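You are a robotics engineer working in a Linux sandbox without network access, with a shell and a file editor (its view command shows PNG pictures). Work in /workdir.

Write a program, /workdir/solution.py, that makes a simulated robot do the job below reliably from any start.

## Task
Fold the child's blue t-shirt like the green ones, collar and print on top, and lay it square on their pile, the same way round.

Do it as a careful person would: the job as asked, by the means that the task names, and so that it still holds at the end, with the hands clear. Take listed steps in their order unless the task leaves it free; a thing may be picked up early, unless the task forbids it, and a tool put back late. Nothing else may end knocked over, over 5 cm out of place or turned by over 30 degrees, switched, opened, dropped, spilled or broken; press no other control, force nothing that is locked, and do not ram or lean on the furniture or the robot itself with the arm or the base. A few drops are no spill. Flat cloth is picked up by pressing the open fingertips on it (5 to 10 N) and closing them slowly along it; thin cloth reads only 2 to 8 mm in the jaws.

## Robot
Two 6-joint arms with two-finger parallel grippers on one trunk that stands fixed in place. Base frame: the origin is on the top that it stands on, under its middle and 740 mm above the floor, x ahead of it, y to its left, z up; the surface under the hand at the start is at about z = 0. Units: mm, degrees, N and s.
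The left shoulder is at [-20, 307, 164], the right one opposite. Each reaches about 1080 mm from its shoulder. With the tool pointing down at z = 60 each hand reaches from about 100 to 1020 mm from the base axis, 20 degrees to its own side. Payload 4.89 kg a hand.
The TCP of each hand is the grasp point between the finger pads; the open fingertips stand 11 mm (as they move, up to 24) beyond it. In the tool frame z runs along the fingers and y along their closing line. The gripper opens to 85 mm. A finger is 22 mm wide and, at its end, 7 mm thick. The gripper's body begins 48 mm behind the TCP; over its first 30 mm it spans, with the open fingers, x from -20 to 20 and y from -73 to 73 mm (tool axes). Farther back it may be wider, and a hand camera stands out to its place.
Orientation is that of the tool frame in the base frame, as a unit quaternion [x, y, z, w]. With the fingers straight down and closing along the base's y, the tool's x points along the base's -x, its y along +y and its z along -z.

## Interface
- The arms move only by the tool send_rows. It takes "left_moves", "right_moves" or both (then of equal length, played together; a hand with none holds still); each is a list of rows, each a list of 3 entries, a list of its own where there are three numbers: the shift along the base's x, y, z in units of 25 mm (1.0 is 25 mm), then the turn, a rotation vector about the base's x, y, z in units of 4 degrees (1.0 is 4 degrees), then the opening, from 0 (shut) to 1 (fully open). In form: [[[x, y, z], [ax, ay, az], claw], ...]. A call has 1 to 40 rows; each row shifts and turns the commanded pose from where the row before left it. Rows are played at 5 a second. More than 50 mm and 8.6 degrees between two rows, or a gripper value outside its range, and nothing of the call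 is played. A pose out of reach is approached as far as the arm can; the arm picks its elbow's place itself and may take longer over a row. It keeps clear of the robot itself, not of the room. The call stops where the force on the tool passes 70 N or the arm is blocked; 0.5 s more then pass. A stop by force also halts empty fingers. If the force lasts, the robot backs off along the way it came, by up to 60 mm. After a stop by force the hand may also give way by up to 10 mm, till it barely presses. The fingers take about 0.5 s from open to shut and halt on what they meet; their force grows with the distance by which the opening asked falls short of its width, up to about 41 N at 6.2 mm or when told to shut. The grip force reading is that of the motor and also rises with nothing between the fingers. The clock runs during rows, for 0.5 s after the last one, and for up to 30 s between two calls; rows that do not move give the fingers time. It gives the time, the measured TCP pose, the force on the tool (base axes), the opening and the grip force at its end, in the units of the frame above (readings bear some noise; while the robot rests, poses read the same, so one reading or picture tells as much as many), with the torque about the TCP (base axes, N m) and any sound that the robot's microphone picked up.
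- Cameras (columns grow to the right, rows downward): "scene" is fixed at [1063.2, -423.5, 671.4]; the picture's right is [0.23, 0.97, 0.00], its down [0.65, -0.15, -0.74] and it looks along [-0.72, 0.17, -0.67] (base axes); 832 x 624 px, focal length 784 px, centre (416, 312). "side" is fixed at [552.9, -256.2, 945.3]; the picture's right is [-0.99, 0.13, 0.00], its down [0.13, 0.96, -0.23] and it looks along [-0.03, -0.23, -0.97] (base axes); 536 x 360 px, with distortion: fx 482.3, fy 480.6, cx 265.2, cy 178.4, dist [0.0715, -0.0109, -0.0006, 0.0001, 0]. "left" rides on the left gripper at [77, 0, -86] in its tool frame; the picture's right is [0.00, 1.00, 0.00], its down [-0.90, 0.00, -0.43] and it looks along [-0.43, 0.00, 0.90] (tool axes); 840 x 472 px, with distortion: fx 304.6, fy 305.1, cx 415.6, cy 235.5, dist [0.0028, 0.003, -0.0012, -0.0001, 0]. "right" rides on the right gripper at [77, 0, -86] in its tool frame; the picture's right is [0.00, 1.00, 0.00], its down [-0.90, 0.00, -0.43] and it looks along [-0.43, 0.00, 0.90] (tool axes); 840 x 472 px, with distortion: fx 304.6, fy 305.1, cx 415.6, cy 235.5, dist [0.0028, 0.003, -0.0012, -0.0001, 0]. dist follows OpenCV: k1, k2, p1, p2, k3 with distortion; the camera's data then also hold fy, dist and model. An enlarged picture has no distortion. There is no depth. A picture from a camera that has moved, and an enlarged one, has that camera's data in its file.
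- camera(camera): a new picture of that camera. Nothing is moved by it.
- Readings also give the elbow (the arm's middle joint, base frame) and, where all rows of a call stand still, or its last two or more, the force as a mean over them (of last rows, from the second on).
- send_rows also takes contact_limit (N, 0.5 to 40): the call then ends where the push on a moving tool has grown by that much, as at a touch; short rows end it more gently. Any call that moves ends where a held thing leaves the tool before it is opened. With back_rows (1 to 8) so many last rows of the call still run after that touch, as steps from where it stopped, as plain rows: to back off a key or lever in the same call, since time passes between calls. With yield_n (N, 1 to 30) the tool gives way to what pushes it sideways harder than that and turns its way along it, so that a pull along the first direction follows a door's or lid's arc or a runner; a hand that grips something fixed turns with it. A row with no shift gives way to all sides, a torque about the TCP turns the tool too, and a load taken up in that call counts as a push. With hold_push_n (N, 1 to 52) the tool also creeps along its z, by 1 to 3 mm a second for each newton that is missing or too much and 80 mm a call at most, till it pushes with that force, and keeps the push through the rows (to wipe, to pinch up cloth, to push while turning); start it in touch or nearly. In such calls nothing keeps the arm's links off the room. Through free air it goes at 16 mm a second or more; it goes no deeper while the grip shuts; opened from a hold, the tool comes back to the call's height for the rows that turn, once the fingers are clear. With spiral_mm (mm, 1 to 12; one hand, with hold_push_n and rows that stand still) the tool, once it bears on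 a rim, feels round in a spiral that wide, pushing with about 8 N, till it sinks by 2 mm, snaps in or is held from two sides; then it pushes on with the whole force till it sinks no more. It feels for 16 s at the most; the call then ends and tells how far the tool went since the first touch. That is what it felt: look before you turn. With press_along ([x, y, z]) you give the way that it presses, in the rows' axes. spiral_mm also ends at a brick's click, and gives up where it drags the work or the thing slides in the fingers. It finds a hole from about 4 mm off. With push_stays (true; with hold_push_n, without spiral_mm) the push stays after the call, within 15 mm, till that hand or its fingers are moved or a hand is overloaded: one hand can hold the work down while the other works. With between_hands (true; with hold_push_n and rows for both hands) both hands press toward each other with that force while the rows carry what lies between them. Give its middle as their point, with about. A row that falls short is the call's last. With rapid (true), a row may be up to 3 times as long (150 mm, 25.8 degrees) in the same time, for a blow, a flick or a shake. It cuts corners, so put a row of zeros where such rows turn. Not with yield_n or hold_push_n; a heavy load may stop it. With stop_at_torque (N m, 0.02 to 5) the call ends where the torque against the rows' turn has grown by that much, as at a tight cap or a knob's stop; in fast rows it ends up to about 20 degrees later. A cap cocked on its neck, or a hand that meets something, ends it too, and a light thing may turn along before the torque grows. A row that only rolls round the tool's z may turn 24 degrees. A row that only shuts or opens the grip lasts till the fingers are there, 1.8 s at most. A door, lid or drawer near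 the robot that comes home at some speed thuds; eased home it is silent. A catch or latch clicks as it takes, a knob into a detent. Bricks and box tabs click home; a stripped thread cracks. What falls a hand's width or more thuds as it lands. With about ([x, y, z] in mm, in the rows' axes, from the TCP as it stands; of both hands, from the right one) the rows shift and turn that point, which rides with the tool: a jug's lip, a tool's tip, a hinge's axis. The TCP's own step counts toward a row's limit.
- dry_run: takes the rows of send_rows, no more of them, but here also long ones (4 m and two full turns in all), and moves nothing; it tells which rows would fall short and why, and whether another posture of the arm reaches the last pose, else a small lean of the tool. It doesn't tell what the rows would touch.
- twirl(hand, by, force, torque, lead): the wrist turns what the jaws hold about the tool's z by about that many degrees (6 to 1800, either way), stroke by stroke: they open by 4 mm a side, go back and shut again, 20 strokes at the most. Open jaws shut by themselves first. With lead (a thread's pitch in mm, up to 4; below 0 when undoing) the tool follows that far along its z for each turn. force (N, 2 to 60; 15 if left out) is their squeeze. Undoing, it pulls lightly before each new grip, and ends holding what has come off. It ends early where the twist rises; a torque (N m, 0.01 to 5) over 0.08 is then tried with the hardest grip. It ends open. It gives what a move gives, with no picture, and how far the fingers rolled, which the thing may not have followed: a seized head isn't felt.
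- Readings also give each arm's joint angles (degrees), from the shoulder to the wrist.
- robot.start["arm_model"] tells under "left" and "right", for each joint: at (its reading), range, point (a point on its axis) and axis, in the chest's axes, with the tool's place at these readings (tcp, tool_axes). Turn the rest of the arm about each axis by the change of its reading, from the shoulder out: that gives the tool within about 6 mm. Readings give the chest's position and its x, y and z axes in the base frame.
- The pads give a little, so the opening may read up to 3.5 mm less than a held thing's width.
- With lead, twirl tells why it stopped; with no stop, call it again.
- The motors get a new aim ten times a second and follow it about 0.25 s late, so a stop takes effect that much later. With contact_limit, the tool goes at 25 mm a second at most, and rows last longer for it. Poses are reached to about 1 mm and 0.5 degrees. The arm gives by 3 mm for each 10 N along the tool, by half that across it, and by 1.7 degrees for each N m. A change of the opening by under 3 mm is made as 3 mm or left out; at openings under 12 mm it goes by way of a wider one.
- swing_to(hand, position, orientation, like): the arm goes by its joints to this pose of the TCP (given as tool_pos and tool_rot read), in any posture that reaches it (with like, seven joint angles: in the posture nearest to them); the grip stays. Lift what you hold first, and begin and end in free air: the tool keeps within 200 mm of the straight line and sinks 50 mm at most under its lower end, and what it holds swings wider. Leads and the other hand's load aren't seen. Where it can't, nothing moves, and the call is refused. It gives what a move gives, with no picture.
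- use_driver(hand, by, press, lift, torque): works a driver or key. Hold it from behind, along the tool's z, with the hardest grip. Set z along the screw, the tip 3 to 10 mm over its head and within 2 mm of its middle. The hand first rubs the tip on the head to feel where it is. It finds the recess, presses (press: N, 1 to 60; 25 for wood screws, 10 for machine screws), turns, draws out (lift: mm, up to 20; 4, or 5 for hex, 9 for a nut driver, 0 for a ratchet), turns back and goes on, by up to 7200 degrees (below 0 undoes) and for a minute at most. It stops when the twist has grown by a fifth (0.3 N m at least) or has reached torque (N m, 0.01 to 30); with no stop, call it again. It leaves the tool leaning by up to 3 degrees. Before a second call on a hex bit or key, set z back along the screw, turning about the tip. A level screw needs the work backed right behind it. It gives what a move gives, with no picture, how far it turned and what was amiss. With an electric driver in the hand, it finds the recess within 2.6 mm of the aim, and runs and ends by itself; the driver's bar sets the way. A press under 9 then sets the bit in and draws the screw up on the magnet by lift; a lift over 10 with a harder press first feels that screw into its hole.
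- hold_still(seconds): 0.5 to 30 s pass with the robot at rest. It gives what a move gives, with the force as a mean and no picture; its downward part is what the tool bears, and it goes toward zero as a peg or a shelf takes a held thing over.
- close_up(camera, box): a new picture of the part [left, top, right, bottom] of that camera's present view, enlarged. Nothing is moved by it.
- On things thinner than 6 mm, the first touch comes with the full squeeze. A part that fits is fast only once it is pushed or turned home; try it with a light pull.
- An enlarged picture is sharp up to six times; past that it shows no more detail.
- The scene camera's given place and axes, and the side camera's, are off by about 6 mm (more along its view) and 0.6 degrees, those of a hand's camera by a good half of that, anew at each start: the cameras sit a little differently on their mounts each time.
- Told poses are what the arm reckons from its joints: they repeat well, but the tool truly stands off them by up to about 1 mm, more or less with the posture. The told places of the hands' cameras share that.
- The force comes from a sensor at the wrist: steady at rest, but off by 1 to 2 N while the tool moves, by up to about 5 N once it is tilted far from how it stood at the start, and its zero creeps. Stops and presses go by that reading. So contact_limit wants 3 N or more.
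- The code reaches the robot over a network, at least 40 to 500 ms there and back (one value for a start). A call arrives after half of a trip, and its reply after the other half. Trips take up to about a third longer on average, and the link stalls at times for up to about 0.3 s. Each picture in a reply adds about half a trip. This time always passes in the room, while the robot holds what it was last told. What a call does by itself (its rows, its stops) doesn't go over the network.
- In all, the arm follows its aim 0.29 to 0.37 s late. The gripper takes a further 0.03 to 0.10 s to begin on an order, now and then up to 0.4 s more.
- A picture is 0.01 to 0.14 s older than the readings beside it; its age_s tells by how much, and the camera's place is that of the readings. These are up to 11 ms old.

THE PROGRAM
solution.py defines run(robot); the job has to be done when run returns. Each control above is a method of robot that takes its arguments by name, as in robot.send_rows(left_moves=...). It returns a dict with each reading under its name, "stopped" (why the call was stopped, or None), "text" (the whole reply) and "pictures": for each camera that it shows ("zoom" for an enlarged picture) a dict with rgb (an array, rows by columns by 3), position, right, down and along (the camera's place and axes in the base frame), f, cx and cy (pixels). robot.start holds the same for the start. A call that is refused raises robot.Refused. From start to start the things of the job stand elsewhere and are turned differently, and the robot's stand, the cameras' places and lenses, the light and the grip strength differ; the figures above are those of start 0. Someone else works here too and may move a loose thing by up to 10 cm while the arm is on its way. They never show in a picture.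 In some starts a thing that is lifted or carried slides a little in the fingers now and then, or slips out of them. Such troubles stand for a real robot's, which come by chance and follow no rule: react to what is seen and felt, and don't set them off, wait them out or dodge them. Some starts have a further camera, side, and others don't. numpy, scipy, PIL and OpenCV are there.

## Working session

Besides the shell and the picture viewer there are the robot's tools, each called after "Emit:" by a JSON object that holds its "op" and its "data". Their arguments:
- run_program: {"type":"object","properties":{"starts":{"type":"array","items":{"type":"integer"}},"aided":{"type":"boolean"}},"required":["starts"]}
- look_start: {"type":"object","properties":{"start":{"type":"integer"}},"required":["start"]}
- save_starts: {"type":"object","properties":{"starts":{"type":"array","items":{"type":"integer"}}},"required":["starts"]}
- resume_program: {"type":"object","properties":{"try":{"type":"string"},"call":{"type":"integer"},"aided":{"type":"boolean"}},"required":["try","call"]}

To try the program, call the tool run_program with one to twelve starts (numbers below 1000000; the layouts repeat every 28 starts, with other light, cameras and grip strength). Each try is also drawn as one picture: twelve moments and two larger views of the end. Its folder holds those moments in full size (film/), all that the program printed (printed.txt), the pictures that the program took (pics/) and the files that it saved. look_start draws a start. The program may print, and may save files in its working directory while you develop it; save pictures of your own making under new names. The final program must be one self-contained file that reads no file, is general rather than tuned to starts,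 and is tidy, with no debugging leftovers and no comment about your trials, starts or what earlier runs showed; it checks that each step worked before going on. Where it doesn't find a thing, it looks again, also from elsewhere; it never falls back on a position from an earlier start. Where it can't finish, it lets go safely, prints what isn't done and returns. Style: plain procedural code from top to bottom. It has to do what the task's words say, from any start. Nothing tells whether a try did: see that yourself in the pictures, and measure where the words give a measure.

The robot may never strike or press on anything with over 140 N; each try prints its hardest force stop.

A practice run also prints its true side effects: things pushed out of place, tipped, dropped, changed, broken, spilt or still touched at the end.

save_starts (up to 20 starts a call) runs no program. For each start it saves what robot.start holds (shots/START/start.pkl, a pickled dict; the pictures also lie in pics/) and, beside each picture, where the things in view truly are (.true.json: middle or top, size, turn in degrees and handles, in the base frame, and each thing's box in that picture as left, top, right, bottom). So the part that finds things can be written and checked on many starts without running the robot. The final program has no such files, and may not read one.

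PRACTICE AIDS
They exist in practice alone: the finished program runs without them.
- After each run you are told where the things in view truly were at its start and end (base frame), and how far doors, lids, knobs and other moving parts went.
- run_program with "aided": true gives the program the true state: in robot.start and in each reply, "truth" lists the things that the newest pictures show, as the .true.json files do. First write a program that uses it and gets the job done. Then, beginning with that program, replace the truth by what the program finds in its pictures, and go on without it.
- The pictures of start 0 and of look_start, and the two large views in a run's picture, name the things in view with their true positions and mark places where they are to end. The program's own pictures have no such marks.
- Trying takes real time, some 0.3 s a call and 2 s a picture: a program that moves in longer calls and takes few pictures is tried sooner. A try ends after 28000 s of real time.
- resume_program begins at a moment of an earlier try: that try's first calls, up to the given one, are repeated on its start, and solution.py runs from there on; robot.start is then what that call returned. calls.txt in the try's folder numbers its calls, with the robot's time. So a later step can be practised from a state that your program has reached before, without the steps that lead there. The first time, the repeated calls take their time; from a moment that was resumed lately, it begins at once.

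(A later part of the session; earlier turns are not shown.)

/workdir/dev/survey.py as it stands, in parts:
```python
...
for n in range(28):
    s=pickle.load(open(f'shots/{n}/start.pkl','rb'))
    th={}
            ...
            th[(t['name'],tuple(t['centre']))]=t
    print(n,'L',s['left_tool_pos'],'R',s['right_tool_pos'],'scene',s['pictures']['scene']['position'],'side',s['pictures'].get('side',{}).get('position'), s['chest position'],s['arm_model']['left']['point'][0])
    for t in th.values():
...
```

View /workdir/tmp/scene_0.jpg

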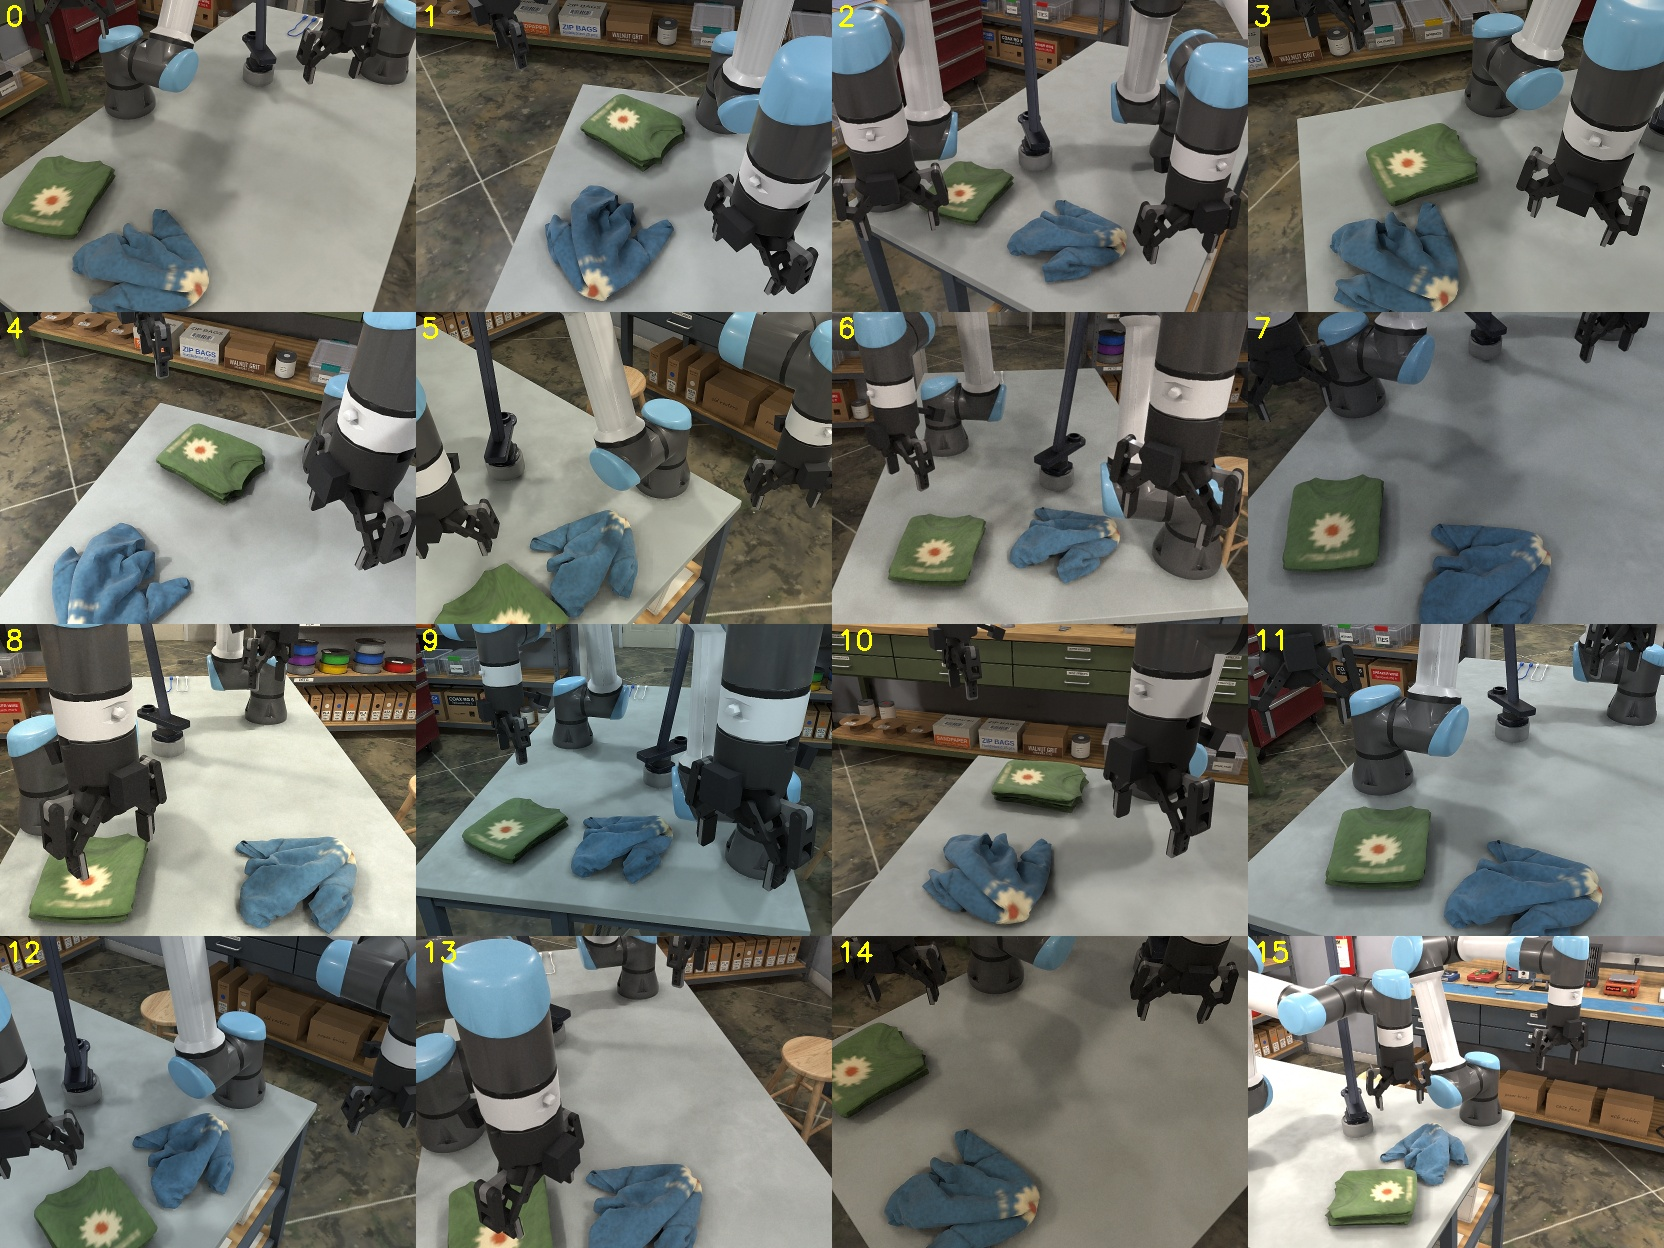

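View /workdir/tmp/scene_1.jpg

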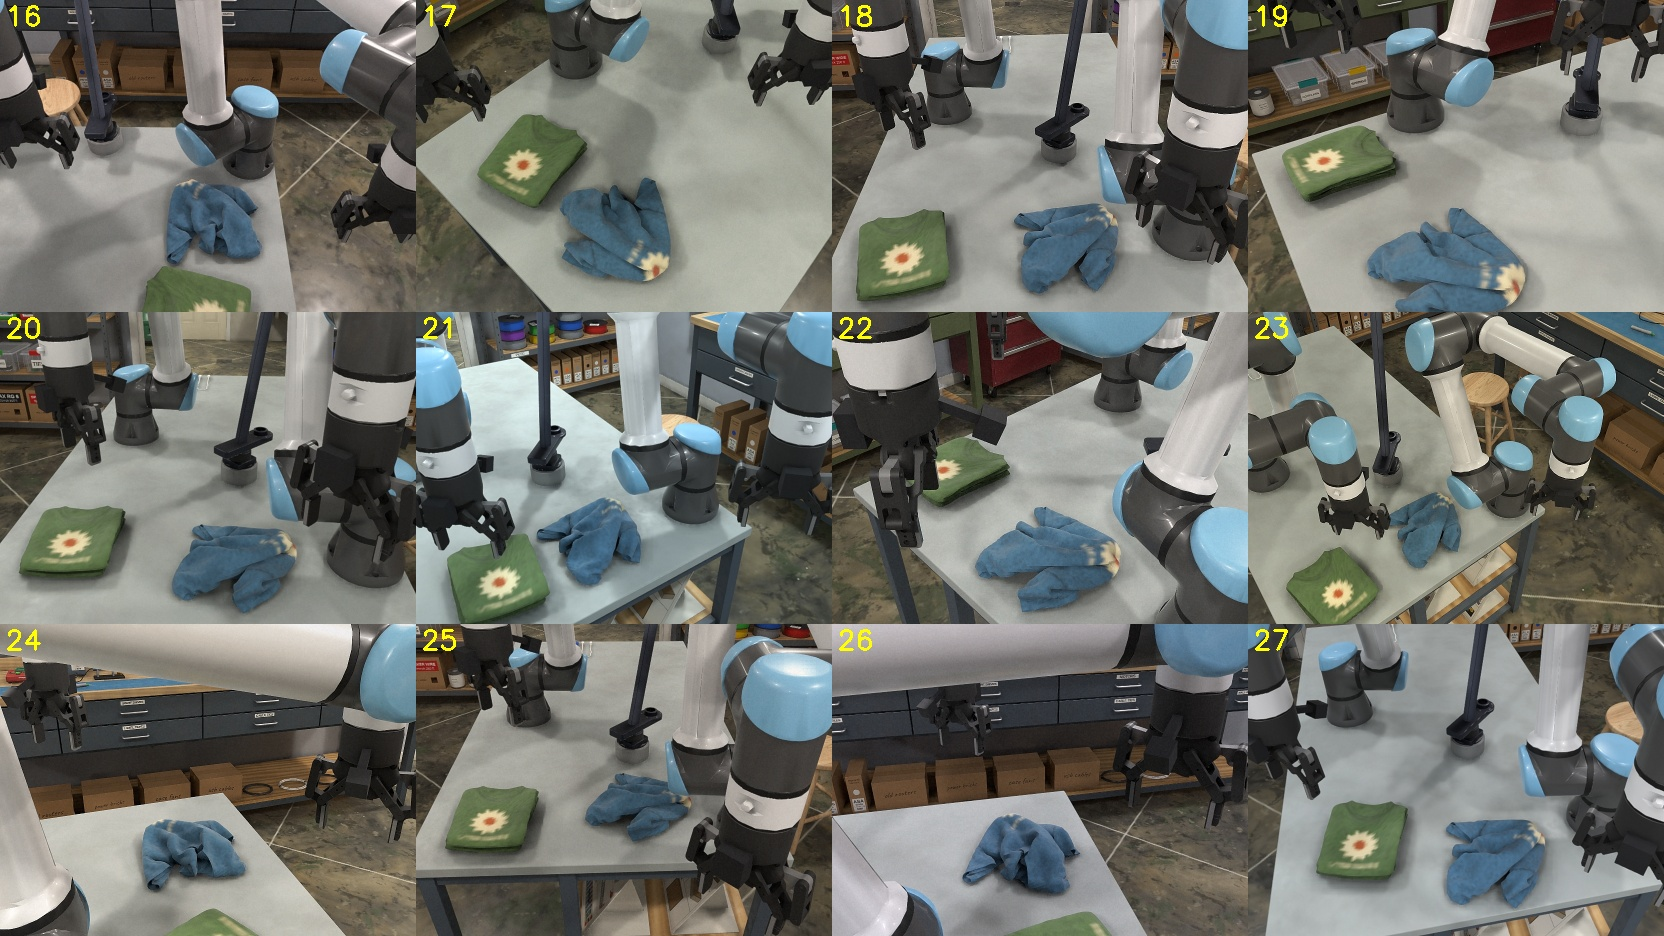

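```bash
cd /workdir; cat > dev/geo.py <<'E'
import numpy as np,cv2
def project(pic,P):
    d=np.asarray(P,float)-pic['position']
    z=d@pic['along']; zz=np.where(z>1,z,np.nan)
    x=(d@pic['right'])/zz; y=(d@pic['down'])/zz
    if 'dist' in pic:
        k1,k2,p1,p2,k3=pic['dist']; r2=x*x+y*y
        g=1+k1*r2+k2*r2*r2+k3*r2**3
        x,y=np.where(r2<3.2,x*g+2*p1*x*y+p2*(r2+2*x*x),np.nan),y*g+p1*(r2+2*y*y)+2*p2*x*y
    return np.stack([pic['cx']+pic['f']*x,pic['cy']+pic.get('fy',pic['f'])*y],-1)
def ortho(pic,x0,x1,y0,y1,res,z=0):
    # rows: x decreasing (far at top), cols: y decreasing (left at left)
    xs=np.arange(x1,x0,-res); ys=np.arange(y1,y0,-res)
    X,Y=np.meshgrid(xs,ys,indexing='ij')
    uv=np.nan_to_num(project(pic,np.stack([X,Y,np.full_like(X,z)],-1).astype(float)),nan=-10).astype(np.float32)
    h,w=pic['rgb'].shape[:2]
    ok=(uv[...,0]>0)&(uv[...,0]<w-1)&(uv[...,1]>0)&(uv[...,1]<h-1)
    return cv2.remap(pic['rgb'],uv[...,0],uv[...,1],cv2.INTER_LINEAR),ok
E
cat > dev/maps.py <<'E'
import pickle,sys; sys.path.insert(0,'dev')
from geo import *
ims=[]
res=5
for n in range(28):
    s=pickle.load(open(f'shots/{n}/start.pkl','rb'))
    out=None
    for cam in ('left','right','scene','side'):
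        p=s['pictures'][cam]
        if cam in('left','right'):
            p=dict(p); p['rgb']=p['rgb'][:400]
        im,ok=ortho(p,-700,1200,-1000,1000,res)
        if out is None: out=im.copy()
        out[ok]=im[ok]
    out=out[:,:,::-1].copy()
    px=lambda x,y:(int((1000-y)/res),int((1200-x)/res))
    for x in range(-600,1201,200): cv2.line(out,px(x,-1000),px(x,1000),(0,200,200) if x==0 else (90,90,90),1)
    for y in range(-1000,1001,200): cv2.line(out,px(-700,y),px(1200,y),(0,200,200) if y==0 else (90,90,90),1)
    for y in(420,-420): cv2.circle(out,px(60,y),15,(0,0,255),2)
    cv2.putText(out,str(n),(5,25),0,0.9,(0,255,255),2)
    ims.append(out)
for k in range(2):
    sub=ims[k*16:k*16+16]
    cv2.imwrite(f'tmp/map_{k}.jpg',np.vstack([np.hstack(sub[i:i+4]) for i in range(0,len(sub),4)]))
E
python3 dev/maps.py
```

```text
(no output)
```

View /workdir/tmp/map_0.jpg

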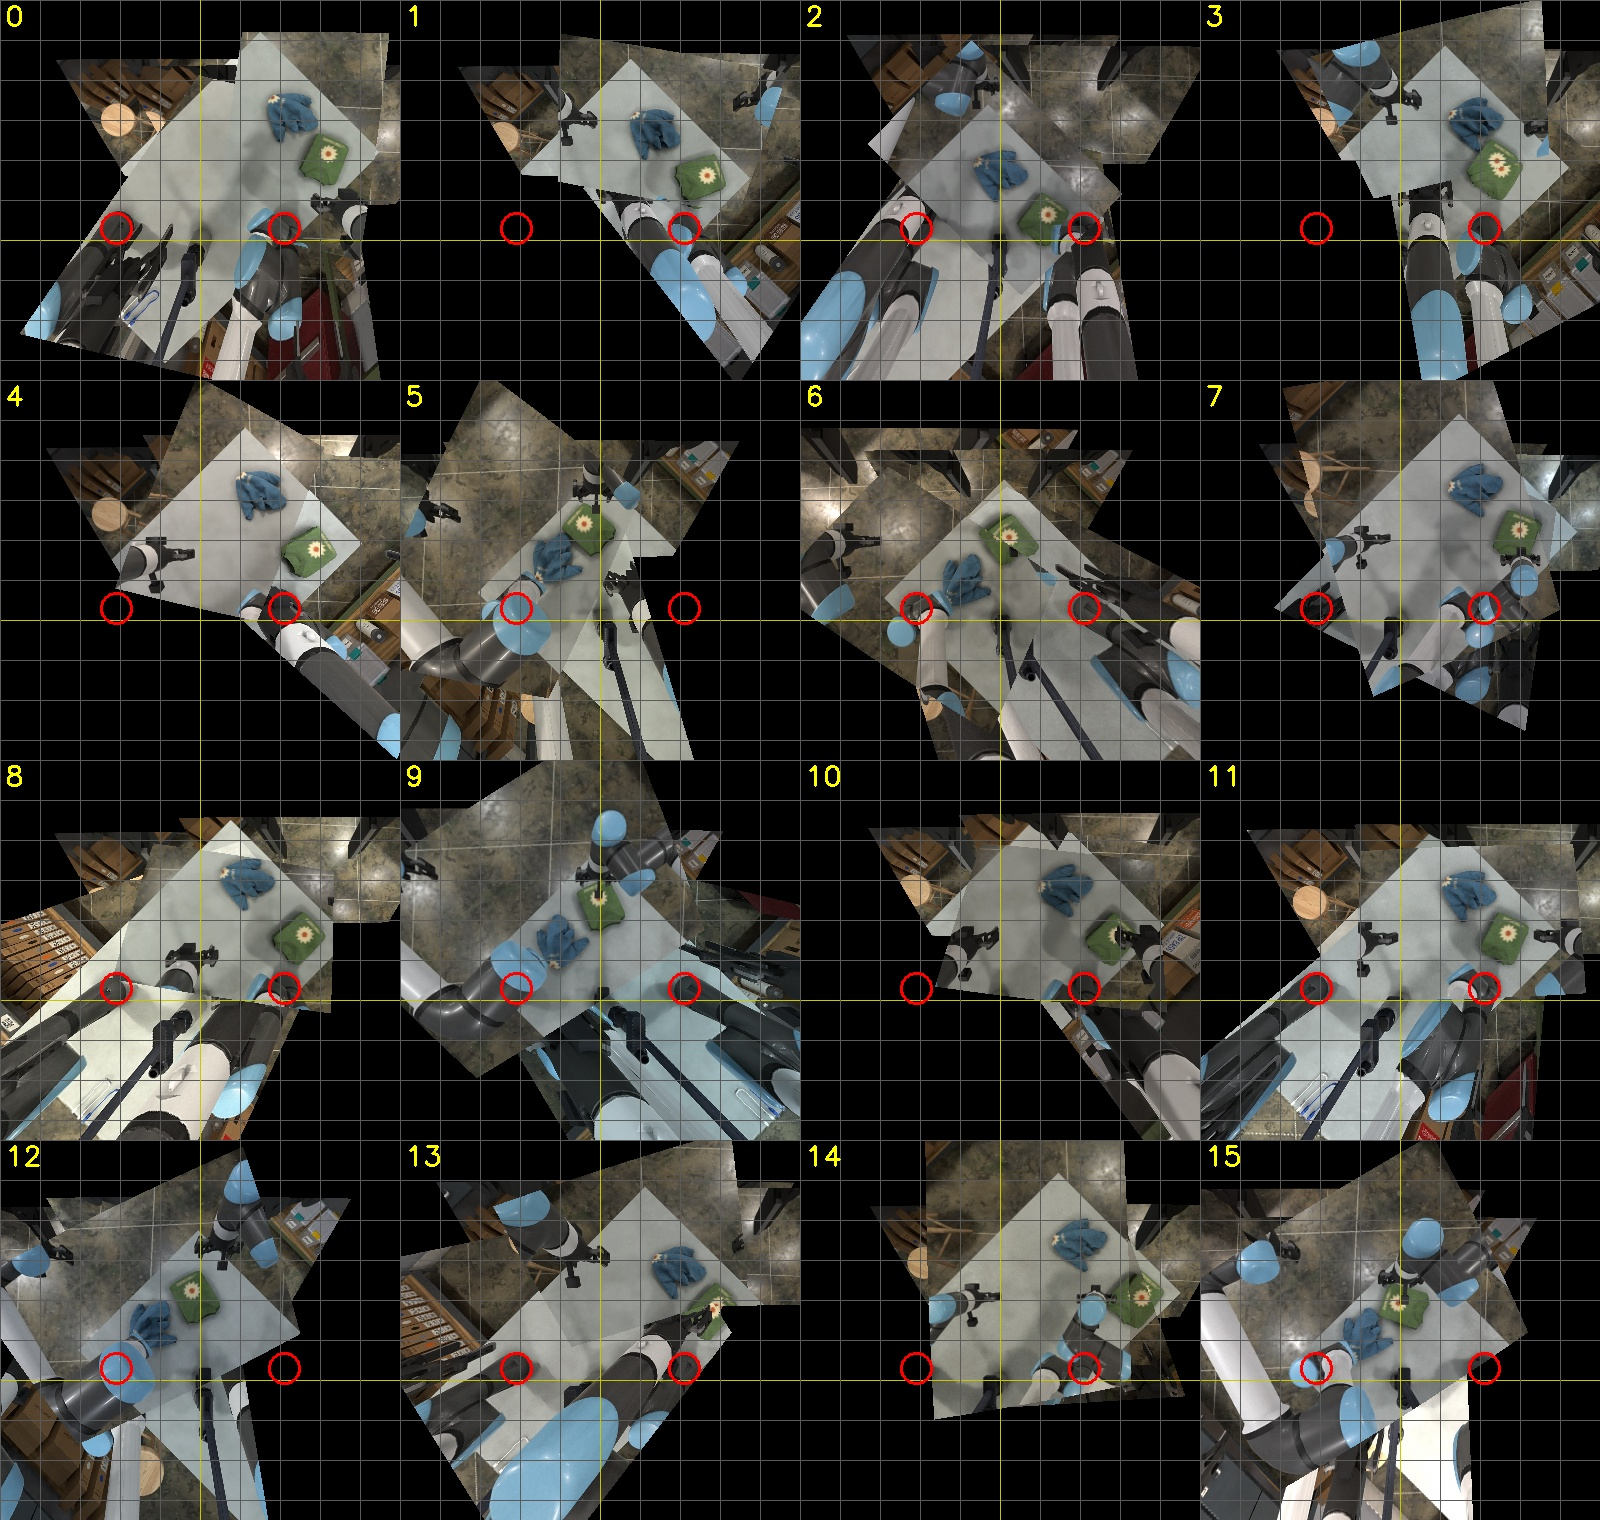

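View /workdir/tmp/map_1.jpg

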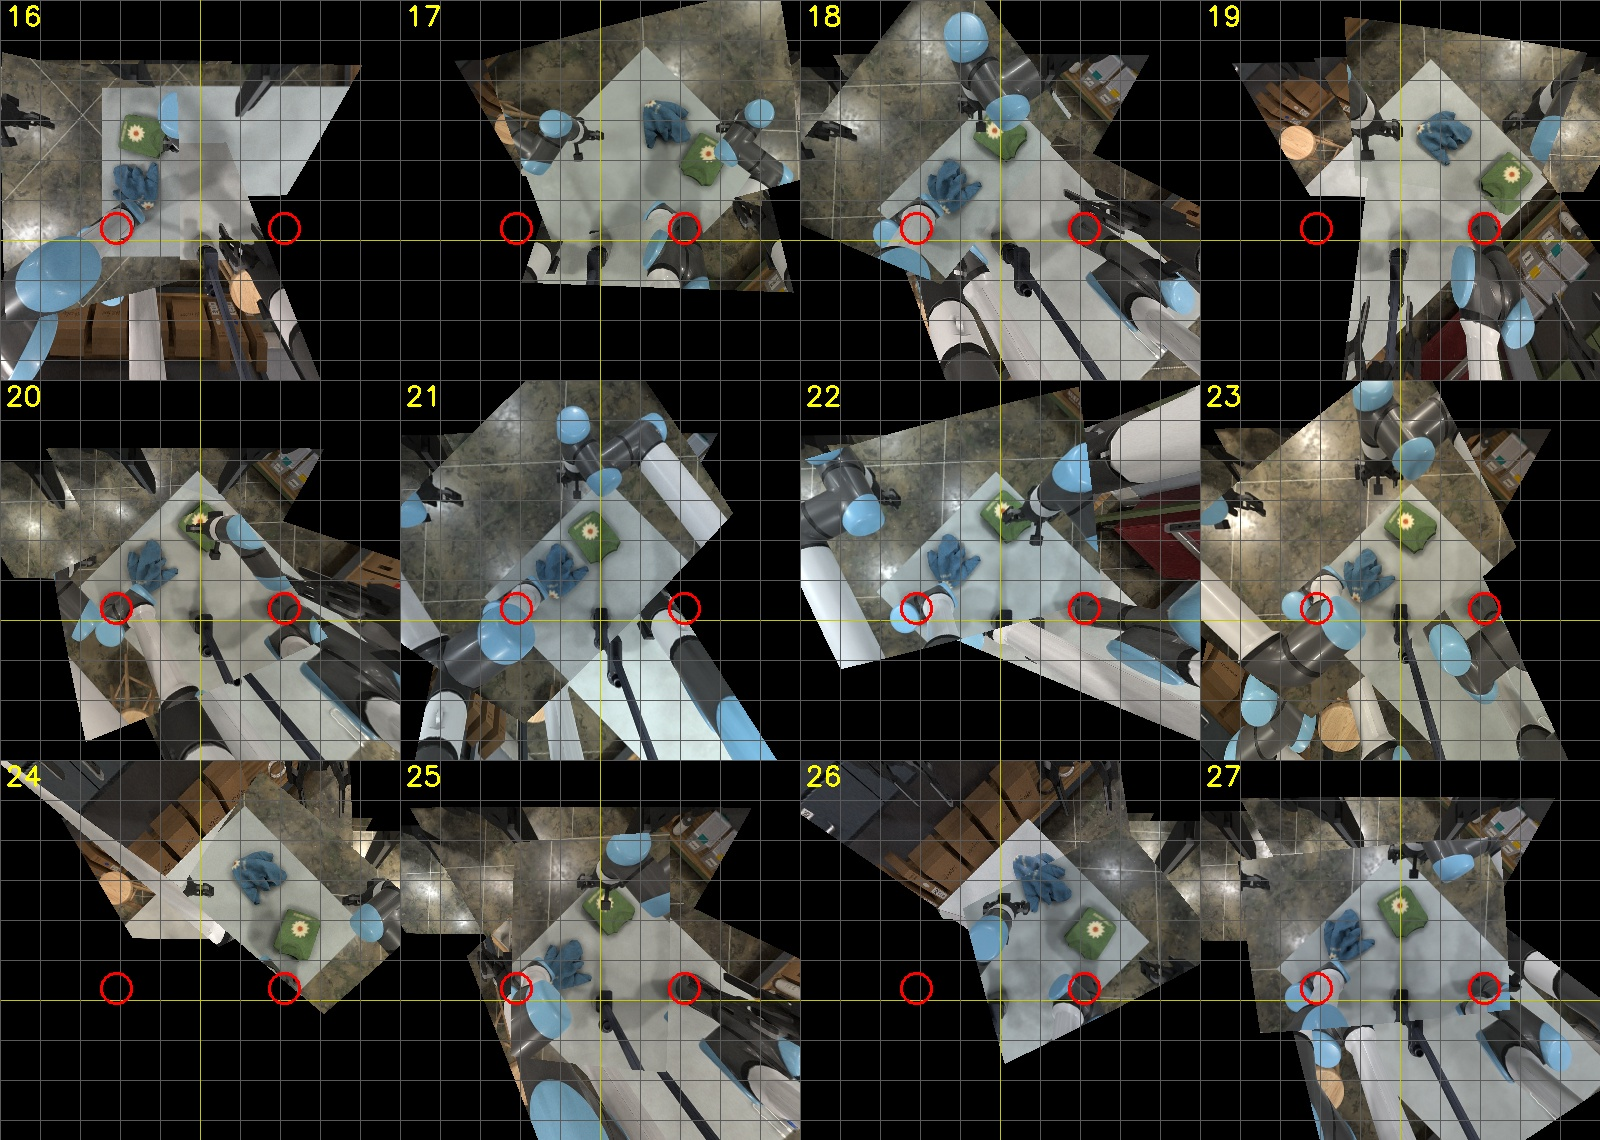

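```bash
cd /workdir; cat > dev/lib0.py <<'E'
import time, pickle
import numpy as np, cv2
from scipy.spatial.transform import Rotation as Rot

HANDS = ("left", "right")
S = {}

def down(yaw=0.0, tilt=0.0):
    """Tool pointing down, camera side toward yaw+180; tilt leans the fingers toward yaw."""
    return Rot.from_euler("z", yaw, degrees=True) * Rot.from_euler("y", -tilt, degrees=True) * Rot.from_quat([0, 1, 0, 0])

def init(robot):
    S["robot"] = robot; S["r"] = robot.start
    S["grip"] = {h: (1.0 if robot.start[h + "_width"] > 80 else 0.0 if robot.start[h + "_width"] < 15 else robot.start[h + "_width"] / 85) for h in HANDS}
    S["n"] = 0

def pos(h): return np.array(S["r"][h + "_tool_pos"], float)
def rot(h): return Rot.from_quat(S["r"][h + "_tool_rot"])

def send(**kw):
    t = time.time()
    r = S["robot"].send_rows(**kw)
    S["r"] = r
    print("  t=%.1f real %.1f" % (r["time"], time.time() - t), *[("%s %s w%.1f F%s" % (h[0], r[h + "_tool_pos"], r[h + "_width"], r[h + "_ft_force"])) for h in HANDS if h + "_moves" in kw], r["stopped"] or "", list(r.get("pictures", {})) or "")
    return r

def path(ways, step=40.0, turn=8.0, **kw):
    """ways: hand -> list of (pos, rot or None, grip or None); equal length."""
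    cur = {h: (pos(h), rot(h), S["grip"][h]) for h in ways}
    rows = {h: [] for h in ways}
    for i in range(len(next(iter(ways.values())))):
        seg = {}; n = 1
        for h in ways:
            w = list(ways[h][i]) + [None, None]
            p = cur[h][0] if w[0] is None else np.array(w[0], float)
            R = cur[h][1] if w[1] is None else w[1]
            g = cur[h][2] if w[2] is None else w[2]
            rv = np.degrees((R * cur[h][1].inv()).as_rotvec())
            seg[h] = (p - cur[h][0], rv, cur[h][2], g)
            n = max(n, int(np.ceil(np.linalg.norm(p - cur[h][0]) / step - 1e-6)), int(np.ceil(np.linalg.norm(rv) / turn - 1e-6)))
            cur[h] = (p, R, g)
        for h in ways:
            d, rv, g0, g = seg[h]
            for k in range(n):
                rows[h].append([(d / n / 25).tolist(), (rv / n / 4).tolist(), float(g0 + (g - g0) * (k + 1) / n)])
    N = len(next(iter(rows.values())))
    for a in range(0, N, 40):
        r = send(**{h + "_moves": rows[h][a:a + 40] for h in ways}, **kw)
        if r["stopped"]: break
    for h in ways: S["grip"][h] = cur[h][2]
    return r

def go(h, p=None, R=None, g=None, **kw): return path({h: [(p, R, g)]}, **kw)
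def go2(l, r, **kw): return path({"left": [l], "right": [r]}, **kw)

def grip(h, g, n=1, **kw):
    g0 = S["grip"][h]; S["grip"][h] = g
    return send(**{h + "_moves": [[[0, 0, 0], [0, 0, 0], g0 + (g - g0) * (k + 1) / n] for k in range(n)]}, **kw)

def snap(cam, box=None):
    t = time.time()
    r = S["robot"].close_up(camera=cam, box=box) if box else S["robot"].camera(camera=cam)
    p = r["pictures"]["zoom" if box else cam]
    print("  snap", cam, p["rgb"].shape, "real %.1f" % (time.time() - t))
    if "truth" in r:
        for th in r["truth"] if isinstance(r["truth"], list) else r["truth"].get("things", []):
            if "blue" in th["name"]: print("   truth", {k: v for k, v in th.items() if k != "box"})
    return p
E
cat > dev/e1.py <<'E'
def run(robot):
    init(robot)
    print(robot.start.get("truth"))
    c=np.array([541,-264,0.])
    go("left",[420,250,300])
    r=go("right",c+[-40,0,230],down(0))
    print(r["text"])
    snap("right"); snap("right",[270,80,570,330])
    go("right",c+[-40,0,200],down(0,-25))
    snap("right"); snap("right",[270,80,570,330])
    for yaw in (-70,70):
        d=np.array([np.cos(np.radians(yaw)),np.sin(np.radians(yaw)),0])
        go("right",c-d*140+[0,0,140],down(yaw,15))
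        snap("right"); snap("right",[240,30,600,300])
    go("right",[302,-490,230],down(0,-10))
    snap("right"); snap("right",[270,80,570,330])
    snap("scene"); snap("side")
E
cat dev/lib0.py dev/e1.py > solution.py
```

```text
(no output)
```

Emit:
{"op": "run_program", "data": {"starts": [1], "aided": true}}

```text
start 1: the program ran to its end; ended at 19 s after 18 calls; force stops 0; side effects: none; picture: runs/003_start1/film.png
truly, at the start (base frame, mm): blue t-shirt middle [541.0, -264.0, 21.0], its own corners (two of the hem, then the upper outer ends) [[501.0, -276.0, 3.0], [501.0, -301.0, 2.0], [597.0, -342.0, 1.0], [406.0, -237.0, 2.0]], the middle of its top edge [517.0, -220.0, 1.0], 29% lying open; folded green t-shirt middle [302.0, -490.0, 31.0], turned 20.0 degrees; folded green t-shirt middle [293.0, -487.0, 10.0], turned 17.0 degrees
truly, at the end (base frame, mm): blue t-shirt middle [541.0, -264.0, 21.0], its own corners (two of the hem, then the upper outer ends) [[501.0, -276.0, 3.0], [501.0, -301.0, 2.0], [597.0, -342.0, 1.0], [406.0, -237.0, 2.0]], the middle of its top edge [517.0, -220.0, 1.0], 29% lying open; folded green t-shirt middle [302.0, -490.0, 31.0], turned 20.0 degrees; folded green t-shirt middle [293.0, -487.0, 10.0], turned 17.0 degrees
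 [501.0, -301.0, 2.0], [597.0, -342.0, 1.0], [406.0, -237.0, 2.0]], 'lies_open': 0.29, 'neck': [517.0, -220.0, 1.0]}
  t=15.0 real 5.4 r [493.1, -394.9, 140.0] w85.1 F[-0.1, 0.2, -0.6]  
  snap right (472, 840, 3) real 1.5
   truth {'name': 'blue t-shirt', 'centre': [541.0, -264.0, 21.0], 'corners': [[612.0, -368.0, 3.0], [598.0, -153.0, 19.0], [395.0, -209.0, 3.0], [484.0, -403.0, 5.0]], 'top_z': 67.0, 'own_corners': [[501.0, -276.0, 3.0], [501.0, -301.0, 2.0], [597.0, -342.0, 1.0], [406.0, -237.0, 2.0]], 'lies_open': 0.29, 'neck': [517.0, -220.0, 1.0]}
  snap right (475, 840, 3) real 1.1
   truth {'name': 'blue t-shirt', 'centre': [541.0, -264.0, 21.0], 'corners': [[612.0, -368.0, 3.0], [598.0, -153.0, 19.0], [395.0, -209.0, 3.0], [484.0, -403.0, 5.0]], 'top_z': 67.0, 'own_corners': [[501.0, -276.0, 3.0], [501.0, -301.0, 2.0], [597.0, -342.0, 1.0], [406.0, -237.0, 2.0]], 'lies_open': 0.29, 'neck': [517.0, -220.0, 1.0]}
  t=18.3 real 3.2 r [301.6, -489.1, 230.1] w85.1 F[-0.5, 0.1, -1.0]  
  snap right (472, 840, 3) real 1.7
   truth {'name': 'blue t-shirt', 'centre': [541.0, -264.0, 21.0], 'corners': [[612.0, -368.0, 3.0], [598.0, -153.0, 19.0], [395.0, -209.0, 3.0], [484.0, -403.0, 5.0]], 'top_z': 67.0, 'own_corners': [[501.0, -276.0, 3.0], [501.0, -301.0, 2.0], [597.0, -342.0, 1.0], [406.0, -237.0, 2.0]], 'lies_open': 0.29, 'neck': [517.0, -220.0, 1.0]}
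  snap right (475, 840, 3) real 1.2
   truth {'name': 'blue t-shirt', 'centre': [541.0, -264.0, 21.0], 'corners': [[612.0, -368.0, 3.0], [598.0, -153.0, 19.0], [395.0, -209.0, 3.0], [484.0, -403.0, 5.0]], 'top_z': 67.0, 'own_corners': [[501.0, -276.0, 3.0], [501.0, -301.0, 2.0], [597.0, -342.0, 1.0], [406.0, -237.0, 2.0]], 'lies_open': 0.29, 'neck': [517.0, -220.0, 1.0]}
  snap scene (624, 832, 3) real 1.4
   truth {'name': 'blue t-shirt', 'centre': [541.0, -264.0, 21.0], 'corners': [[612.0, -368.0, 3.0], [598.0, -153.0, 19.0], [395.0, -209.0, 3.0], [484.0, -403.0, 5.0]], 'top_z': 67.0, 'own_corners': [[501.0, -276.0, 3.0], [501.0, -301.0, 2.0], [597.0, -342.0, 1.0], [406.0, -237.0, 2.0]], 'lies_open': 0.29, 'neck': [517.0, -220.0, 1.0]}
  snap side (360, 536, 3) real 1.0
   truth {'name': 'blue t-shirt', 'centre': [541.0, -264.0, 21.0], 'corners': [[612.0, -368.0, 3.0], [598.0, -153.0, 19.0], [395.0, -209.0, 3.0], [484.0, -403.0, 5.0]], 'top_z': 67.0, 'own_corners': [[501.0, -276.0, 3.0], [501.0, -301.0, 2.0], [597.0, -342.0, 1.0], [406.0, -237.0, 2.0]], 'lies_open': 0.29, 'neck': [517.0, -220.0, 1.0]}
```

```bash
cd /workdir; ls -R runs/003_start1; cat runs/003_start1/calls.txt; grep -v truth runs/003_start1/printed.txt | cut -c1-600; cat runs/003_start1/pics/*zoom*.json | head -c 800
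```

```text
runs/003_start1:
calls.txt
film
film.png
pics
printed.txt
solution.py

runs/003_start1/film:
00_0s.png
01_0s.png
02_5s.png
03_5s.png
04_10s.png
05_10s.png
06_15s.png
07_15s.png
08_19s.png
09_19s.png
10_19s.png
11_19s.png

runs/003_start1/pics:
000_left.json
000_left.png
000_right.json
000_right.png
000_scene.json
000_scene.png
000_side.json
000_side.png
003_right.json
003_right.png
004_zoom.json
004_zoom.png
007_right.json
007_right.png
008_zoom.json
008_zoom.png
010_right.json
010_right.png
012_zoom.json
012_zoom.png
014_right.json
014_right.png
015_zoom.json
015_zoom.png
018_right.json
018_right.png
019_zoom.json
019_zoom.png
020_scene.json
020_scene.png
021_side.json
021_side.png
1 2.2 s send_rows
2 4.7 s send_rows
3 4.9 s camera
4 5.2 s close_up
5 6.8 s send_rows
6 7.0 s camera
7 7.3 s close_up
8 10.1 s send_rows
9 10.3 s camera
10 10.6 s close_up
11 15.0 s send_rows
12 15.2 s camera
13 15.5 s close_up
14 18.3 s send_rows
15 18.5 s camera
16 18.8 s close_up
17 19.0 s camera
18 19.3 s camera
[{'name': 'blue t-shirt', 'centre': [541.0, -264.0, 21.0], 'corners': [[612.0, -368.0, 3.0], [598.0, -153.0, 19.0], [395.0, -209.0, 3.0], [484.0, -403.0, 5.0]], 'top_z': 67.0, 'own_corners': [[501.0, -276.0, 3.0], [501.0, -301.0, 2.0], [597.0, -342.0, 1.0], [406.0, -237.0, 2.0]], 'lies_open': 0.29, 'neck': [517.0, -220.0, 1.0]}, {'name': 'folded green t-shirt', 'centre': [302.0, -490.0, 31.0], 'size': [189.0, 229.0, 21.0], 'yaw': 20.0, 'tilt': 0, 'foot_top_z': [21.0, 42.0]}, {'name': 'folded green t-shirt', 'centre': [293.0, -487.0, 10.0], 'size': [189.0, 229.0, 21.0], 'yaw': 17.0, 'tilt': 0, 
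  t=2.2 real 2.5 l [419.6, 250.1, 300.4] w85.1 F[-0.2, -0.7, -0.6]  
  t=4.7 real 2.7 r [501.1, -264.4, 229.8] w85.1 F[-0.2, -0.5, -0.8]  
time: 4.7
left_tool_pos: [419.9, 249.7, 300.4]
left_tool_rot: [0.0, 1.0, 0.0, 0.0]
left_ft_force: [-0.1, -0.5, -0.8]
left_ft_torque: [0.08, -0.01, 0.01]
left_width: 85.1
left_gripper_force: 0.0
left_joint angles: [5.7, -15.8, 0.0, 110.3, 94.5, 90.0, 5.7]
left_elbow: [-56.0, 423.9, 572.9]
right_tool_pos: [501.1, -264.4, 229.8]
right_tool_rot: [0.001, 1.0, -0.002, -0.001]
right_ft_force: [-0.2, -0.5, -0.8]
right_ft_torque: [0.08, -0.04, 0.0]
right_width: 85.1
right_gripper_force: 0.1
right_joint angles: [2.9, -3.4, 0.0, 110.7, 107.1, 90.2, 3.0]
right_elbow: [33.9, -414.1, 588.0]
right joints allow a turn about the tool's z of: [170.0, -170.0]
chest position: [0.0, 0.1, 164.0]
chest axes: [[1.0, 0.0, 0.0], [0.0, 1.0, 0.0], [0.0, 0.0, 1.0]]
  snap right (472, 840, 3) real 1.7
  snap right (475, 840, 3) real 1.4
  t=6.8 real 2.0 r [501.0, -264.1, 199.9] w85.1 F[-0.4, -0.8, -0.8]  
  snap right (472, 840, 3) real 1.4
  snap right (475, 840, 3) real 1.1
  t=10.1 real 2.9 r [493.0, -131.9, 139.9] w85.1 F[-0.6, -0.2, -0.2]  
  snap right (472, 840, 3) real 1.5
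  snap right (475, 840, 3) real 1.8
  t=15.0 real 5.4 r [493.1, -394.9, 140.0] w85.1 F[-0.1, 0.2, -0.6]  
  snap right (472, 840, 3) real 1.5
  snap right (475, 840, 3) real 1.1
  t=18.3 real 3.2 r [301.6, -489.1, 230.1] w85.1 F[-0.5, 0.1, -1.0]  
  snap right (472, 840, 3) real 1.7
  snap right (475, 840, 3) real 1.2
  snap scene (624, 832, 3) real 1.4
  snap side (360, 536, 3) real 1.0
{"position": [424.1, -263.6, 315.2], "right": [0.0016, 1.0, 0.0013], "down": [0.9038, -0.0019, 0.4279], "along": [0.4279, 0.0004, -0.9038], "f": 579.9, "cx": 411.5, "cy": 294.7, "age_s": 0.017}{"position": [467.7, -264.1, 309.5], "right": [0.0015, 1.0, 0.006], "down": [1.0, -0.0016, 0.0082], "along": [0.0082, 0.006, -0.9999], "f": 579.9, "cx": 411.5, "cy": 294.7, "age_s": 0.021}{"position": [459.3, -40.6, 202.7], "right": [0.9391, 0.3437, -0.0026], "down": [0.2633, -0.7145, 0.6483], "along": [0.2209, -0.6094, -0.7614], "f": 537.8, "cx": 412.1, "cy": 360.6, "age_s": 0.035}{"position": [459.1, -485.5, 202.2], "right": [-0.9407, 0.3393, -0.0023], "down": [0.2561, 0.7141, 0.6514], "along": [0.2227, 0.6123, -0.7587], "f": 537.8, "cx": 412.1, "cy": 360.6, "age_s": 0.045}{"position": [241.4, -488
```

View /workdir/runs/003_start1/film.png

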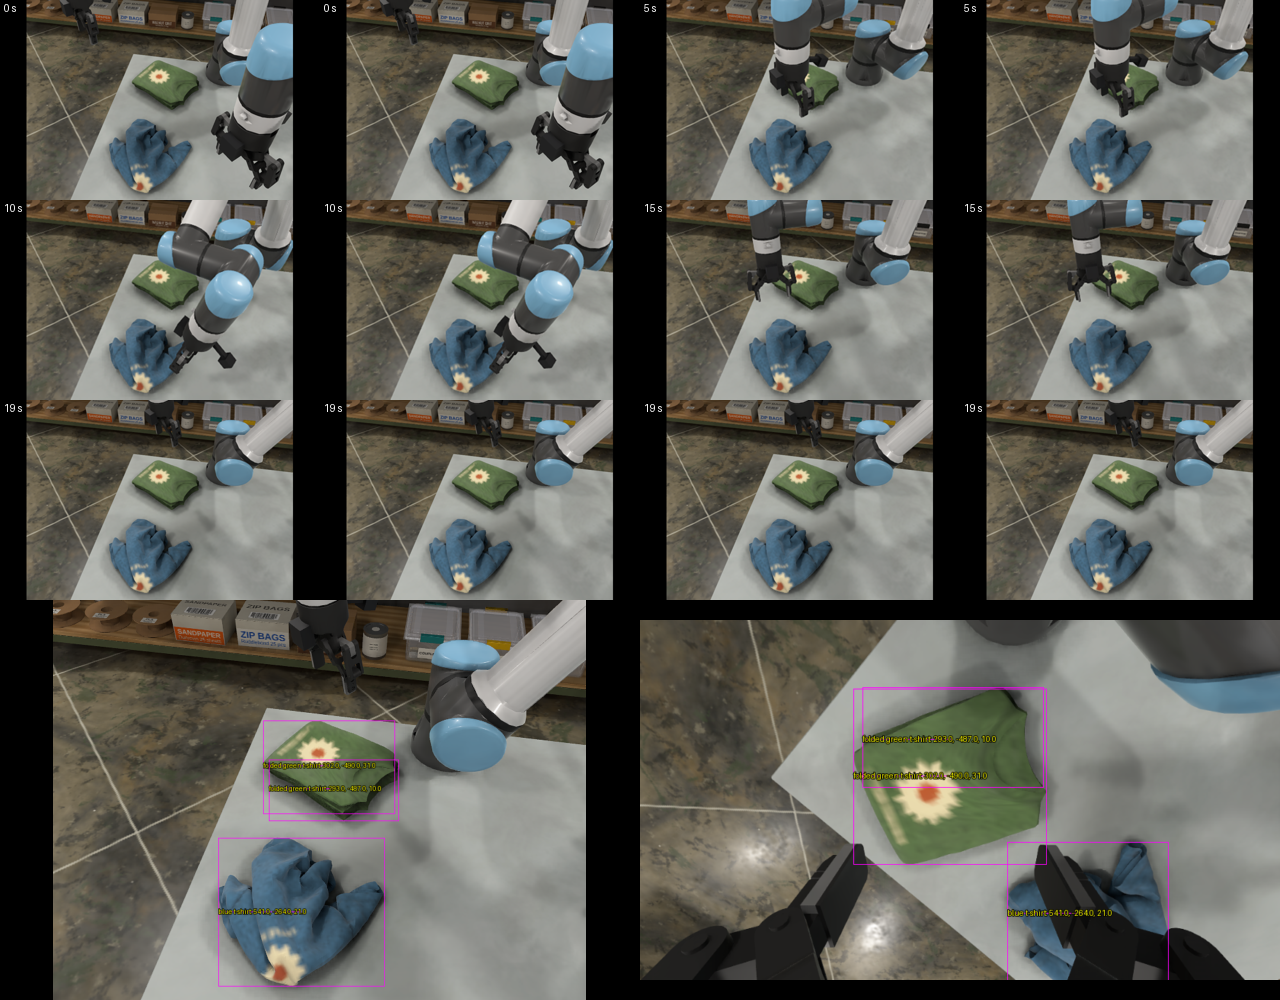

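```bash
cd /workdir; cat > dev/mont.py <<'E'
import sys,cv2,numpy as np,glob,os
# mont.py out cols width files...
out,cols,W=sys.argv[1],int(sys.argv[2]),int(sys.argv[3])
ims=[]
for f in sys.argv[4:]:
    im=cv2.imread(f)
    im=cv2.resize(im,(W,int(im.shape[0]*W/im.shape[1])),interpolation=cv2.INTER_AREA if W<im.shape[1] else cv2.INTER_CUBIC)
    p=f.split('/')
    lab=(p[1].split('_')[-1]+' ' if p[0]=='runs' else '')+os.path.basename(f)[:-4]
    cv2.putText(im,lab,(4,16),0,0.5,(0,255,255),1,cv2.LINE_AA)
    ims.append(im)
rows=[]
for i in range(0,len(ims),cols):
    r=ims[i:i+cols]; H=max(x.shape[0] for x in r)
    r=[np.pad(x,((0,H-x.shape[0]),(0,0),(0,0))) for x in r]
    while len(r)<cols: r.append(np.zeros_like(r[0]))
    rows.append(np.hstack(r))
cv2.imwrite(out,np.vstack(rows),[cv2.IMWRITE_JPEG_QUALITY,88])
E
python3 dev/mont.py tmp/m.jpg 2 840 runs/003_start1/pics/{007_right,008_zoom,012_zoom,015_zoom,019_zoom,004_zoom}.png
```

```text
(no output)
```

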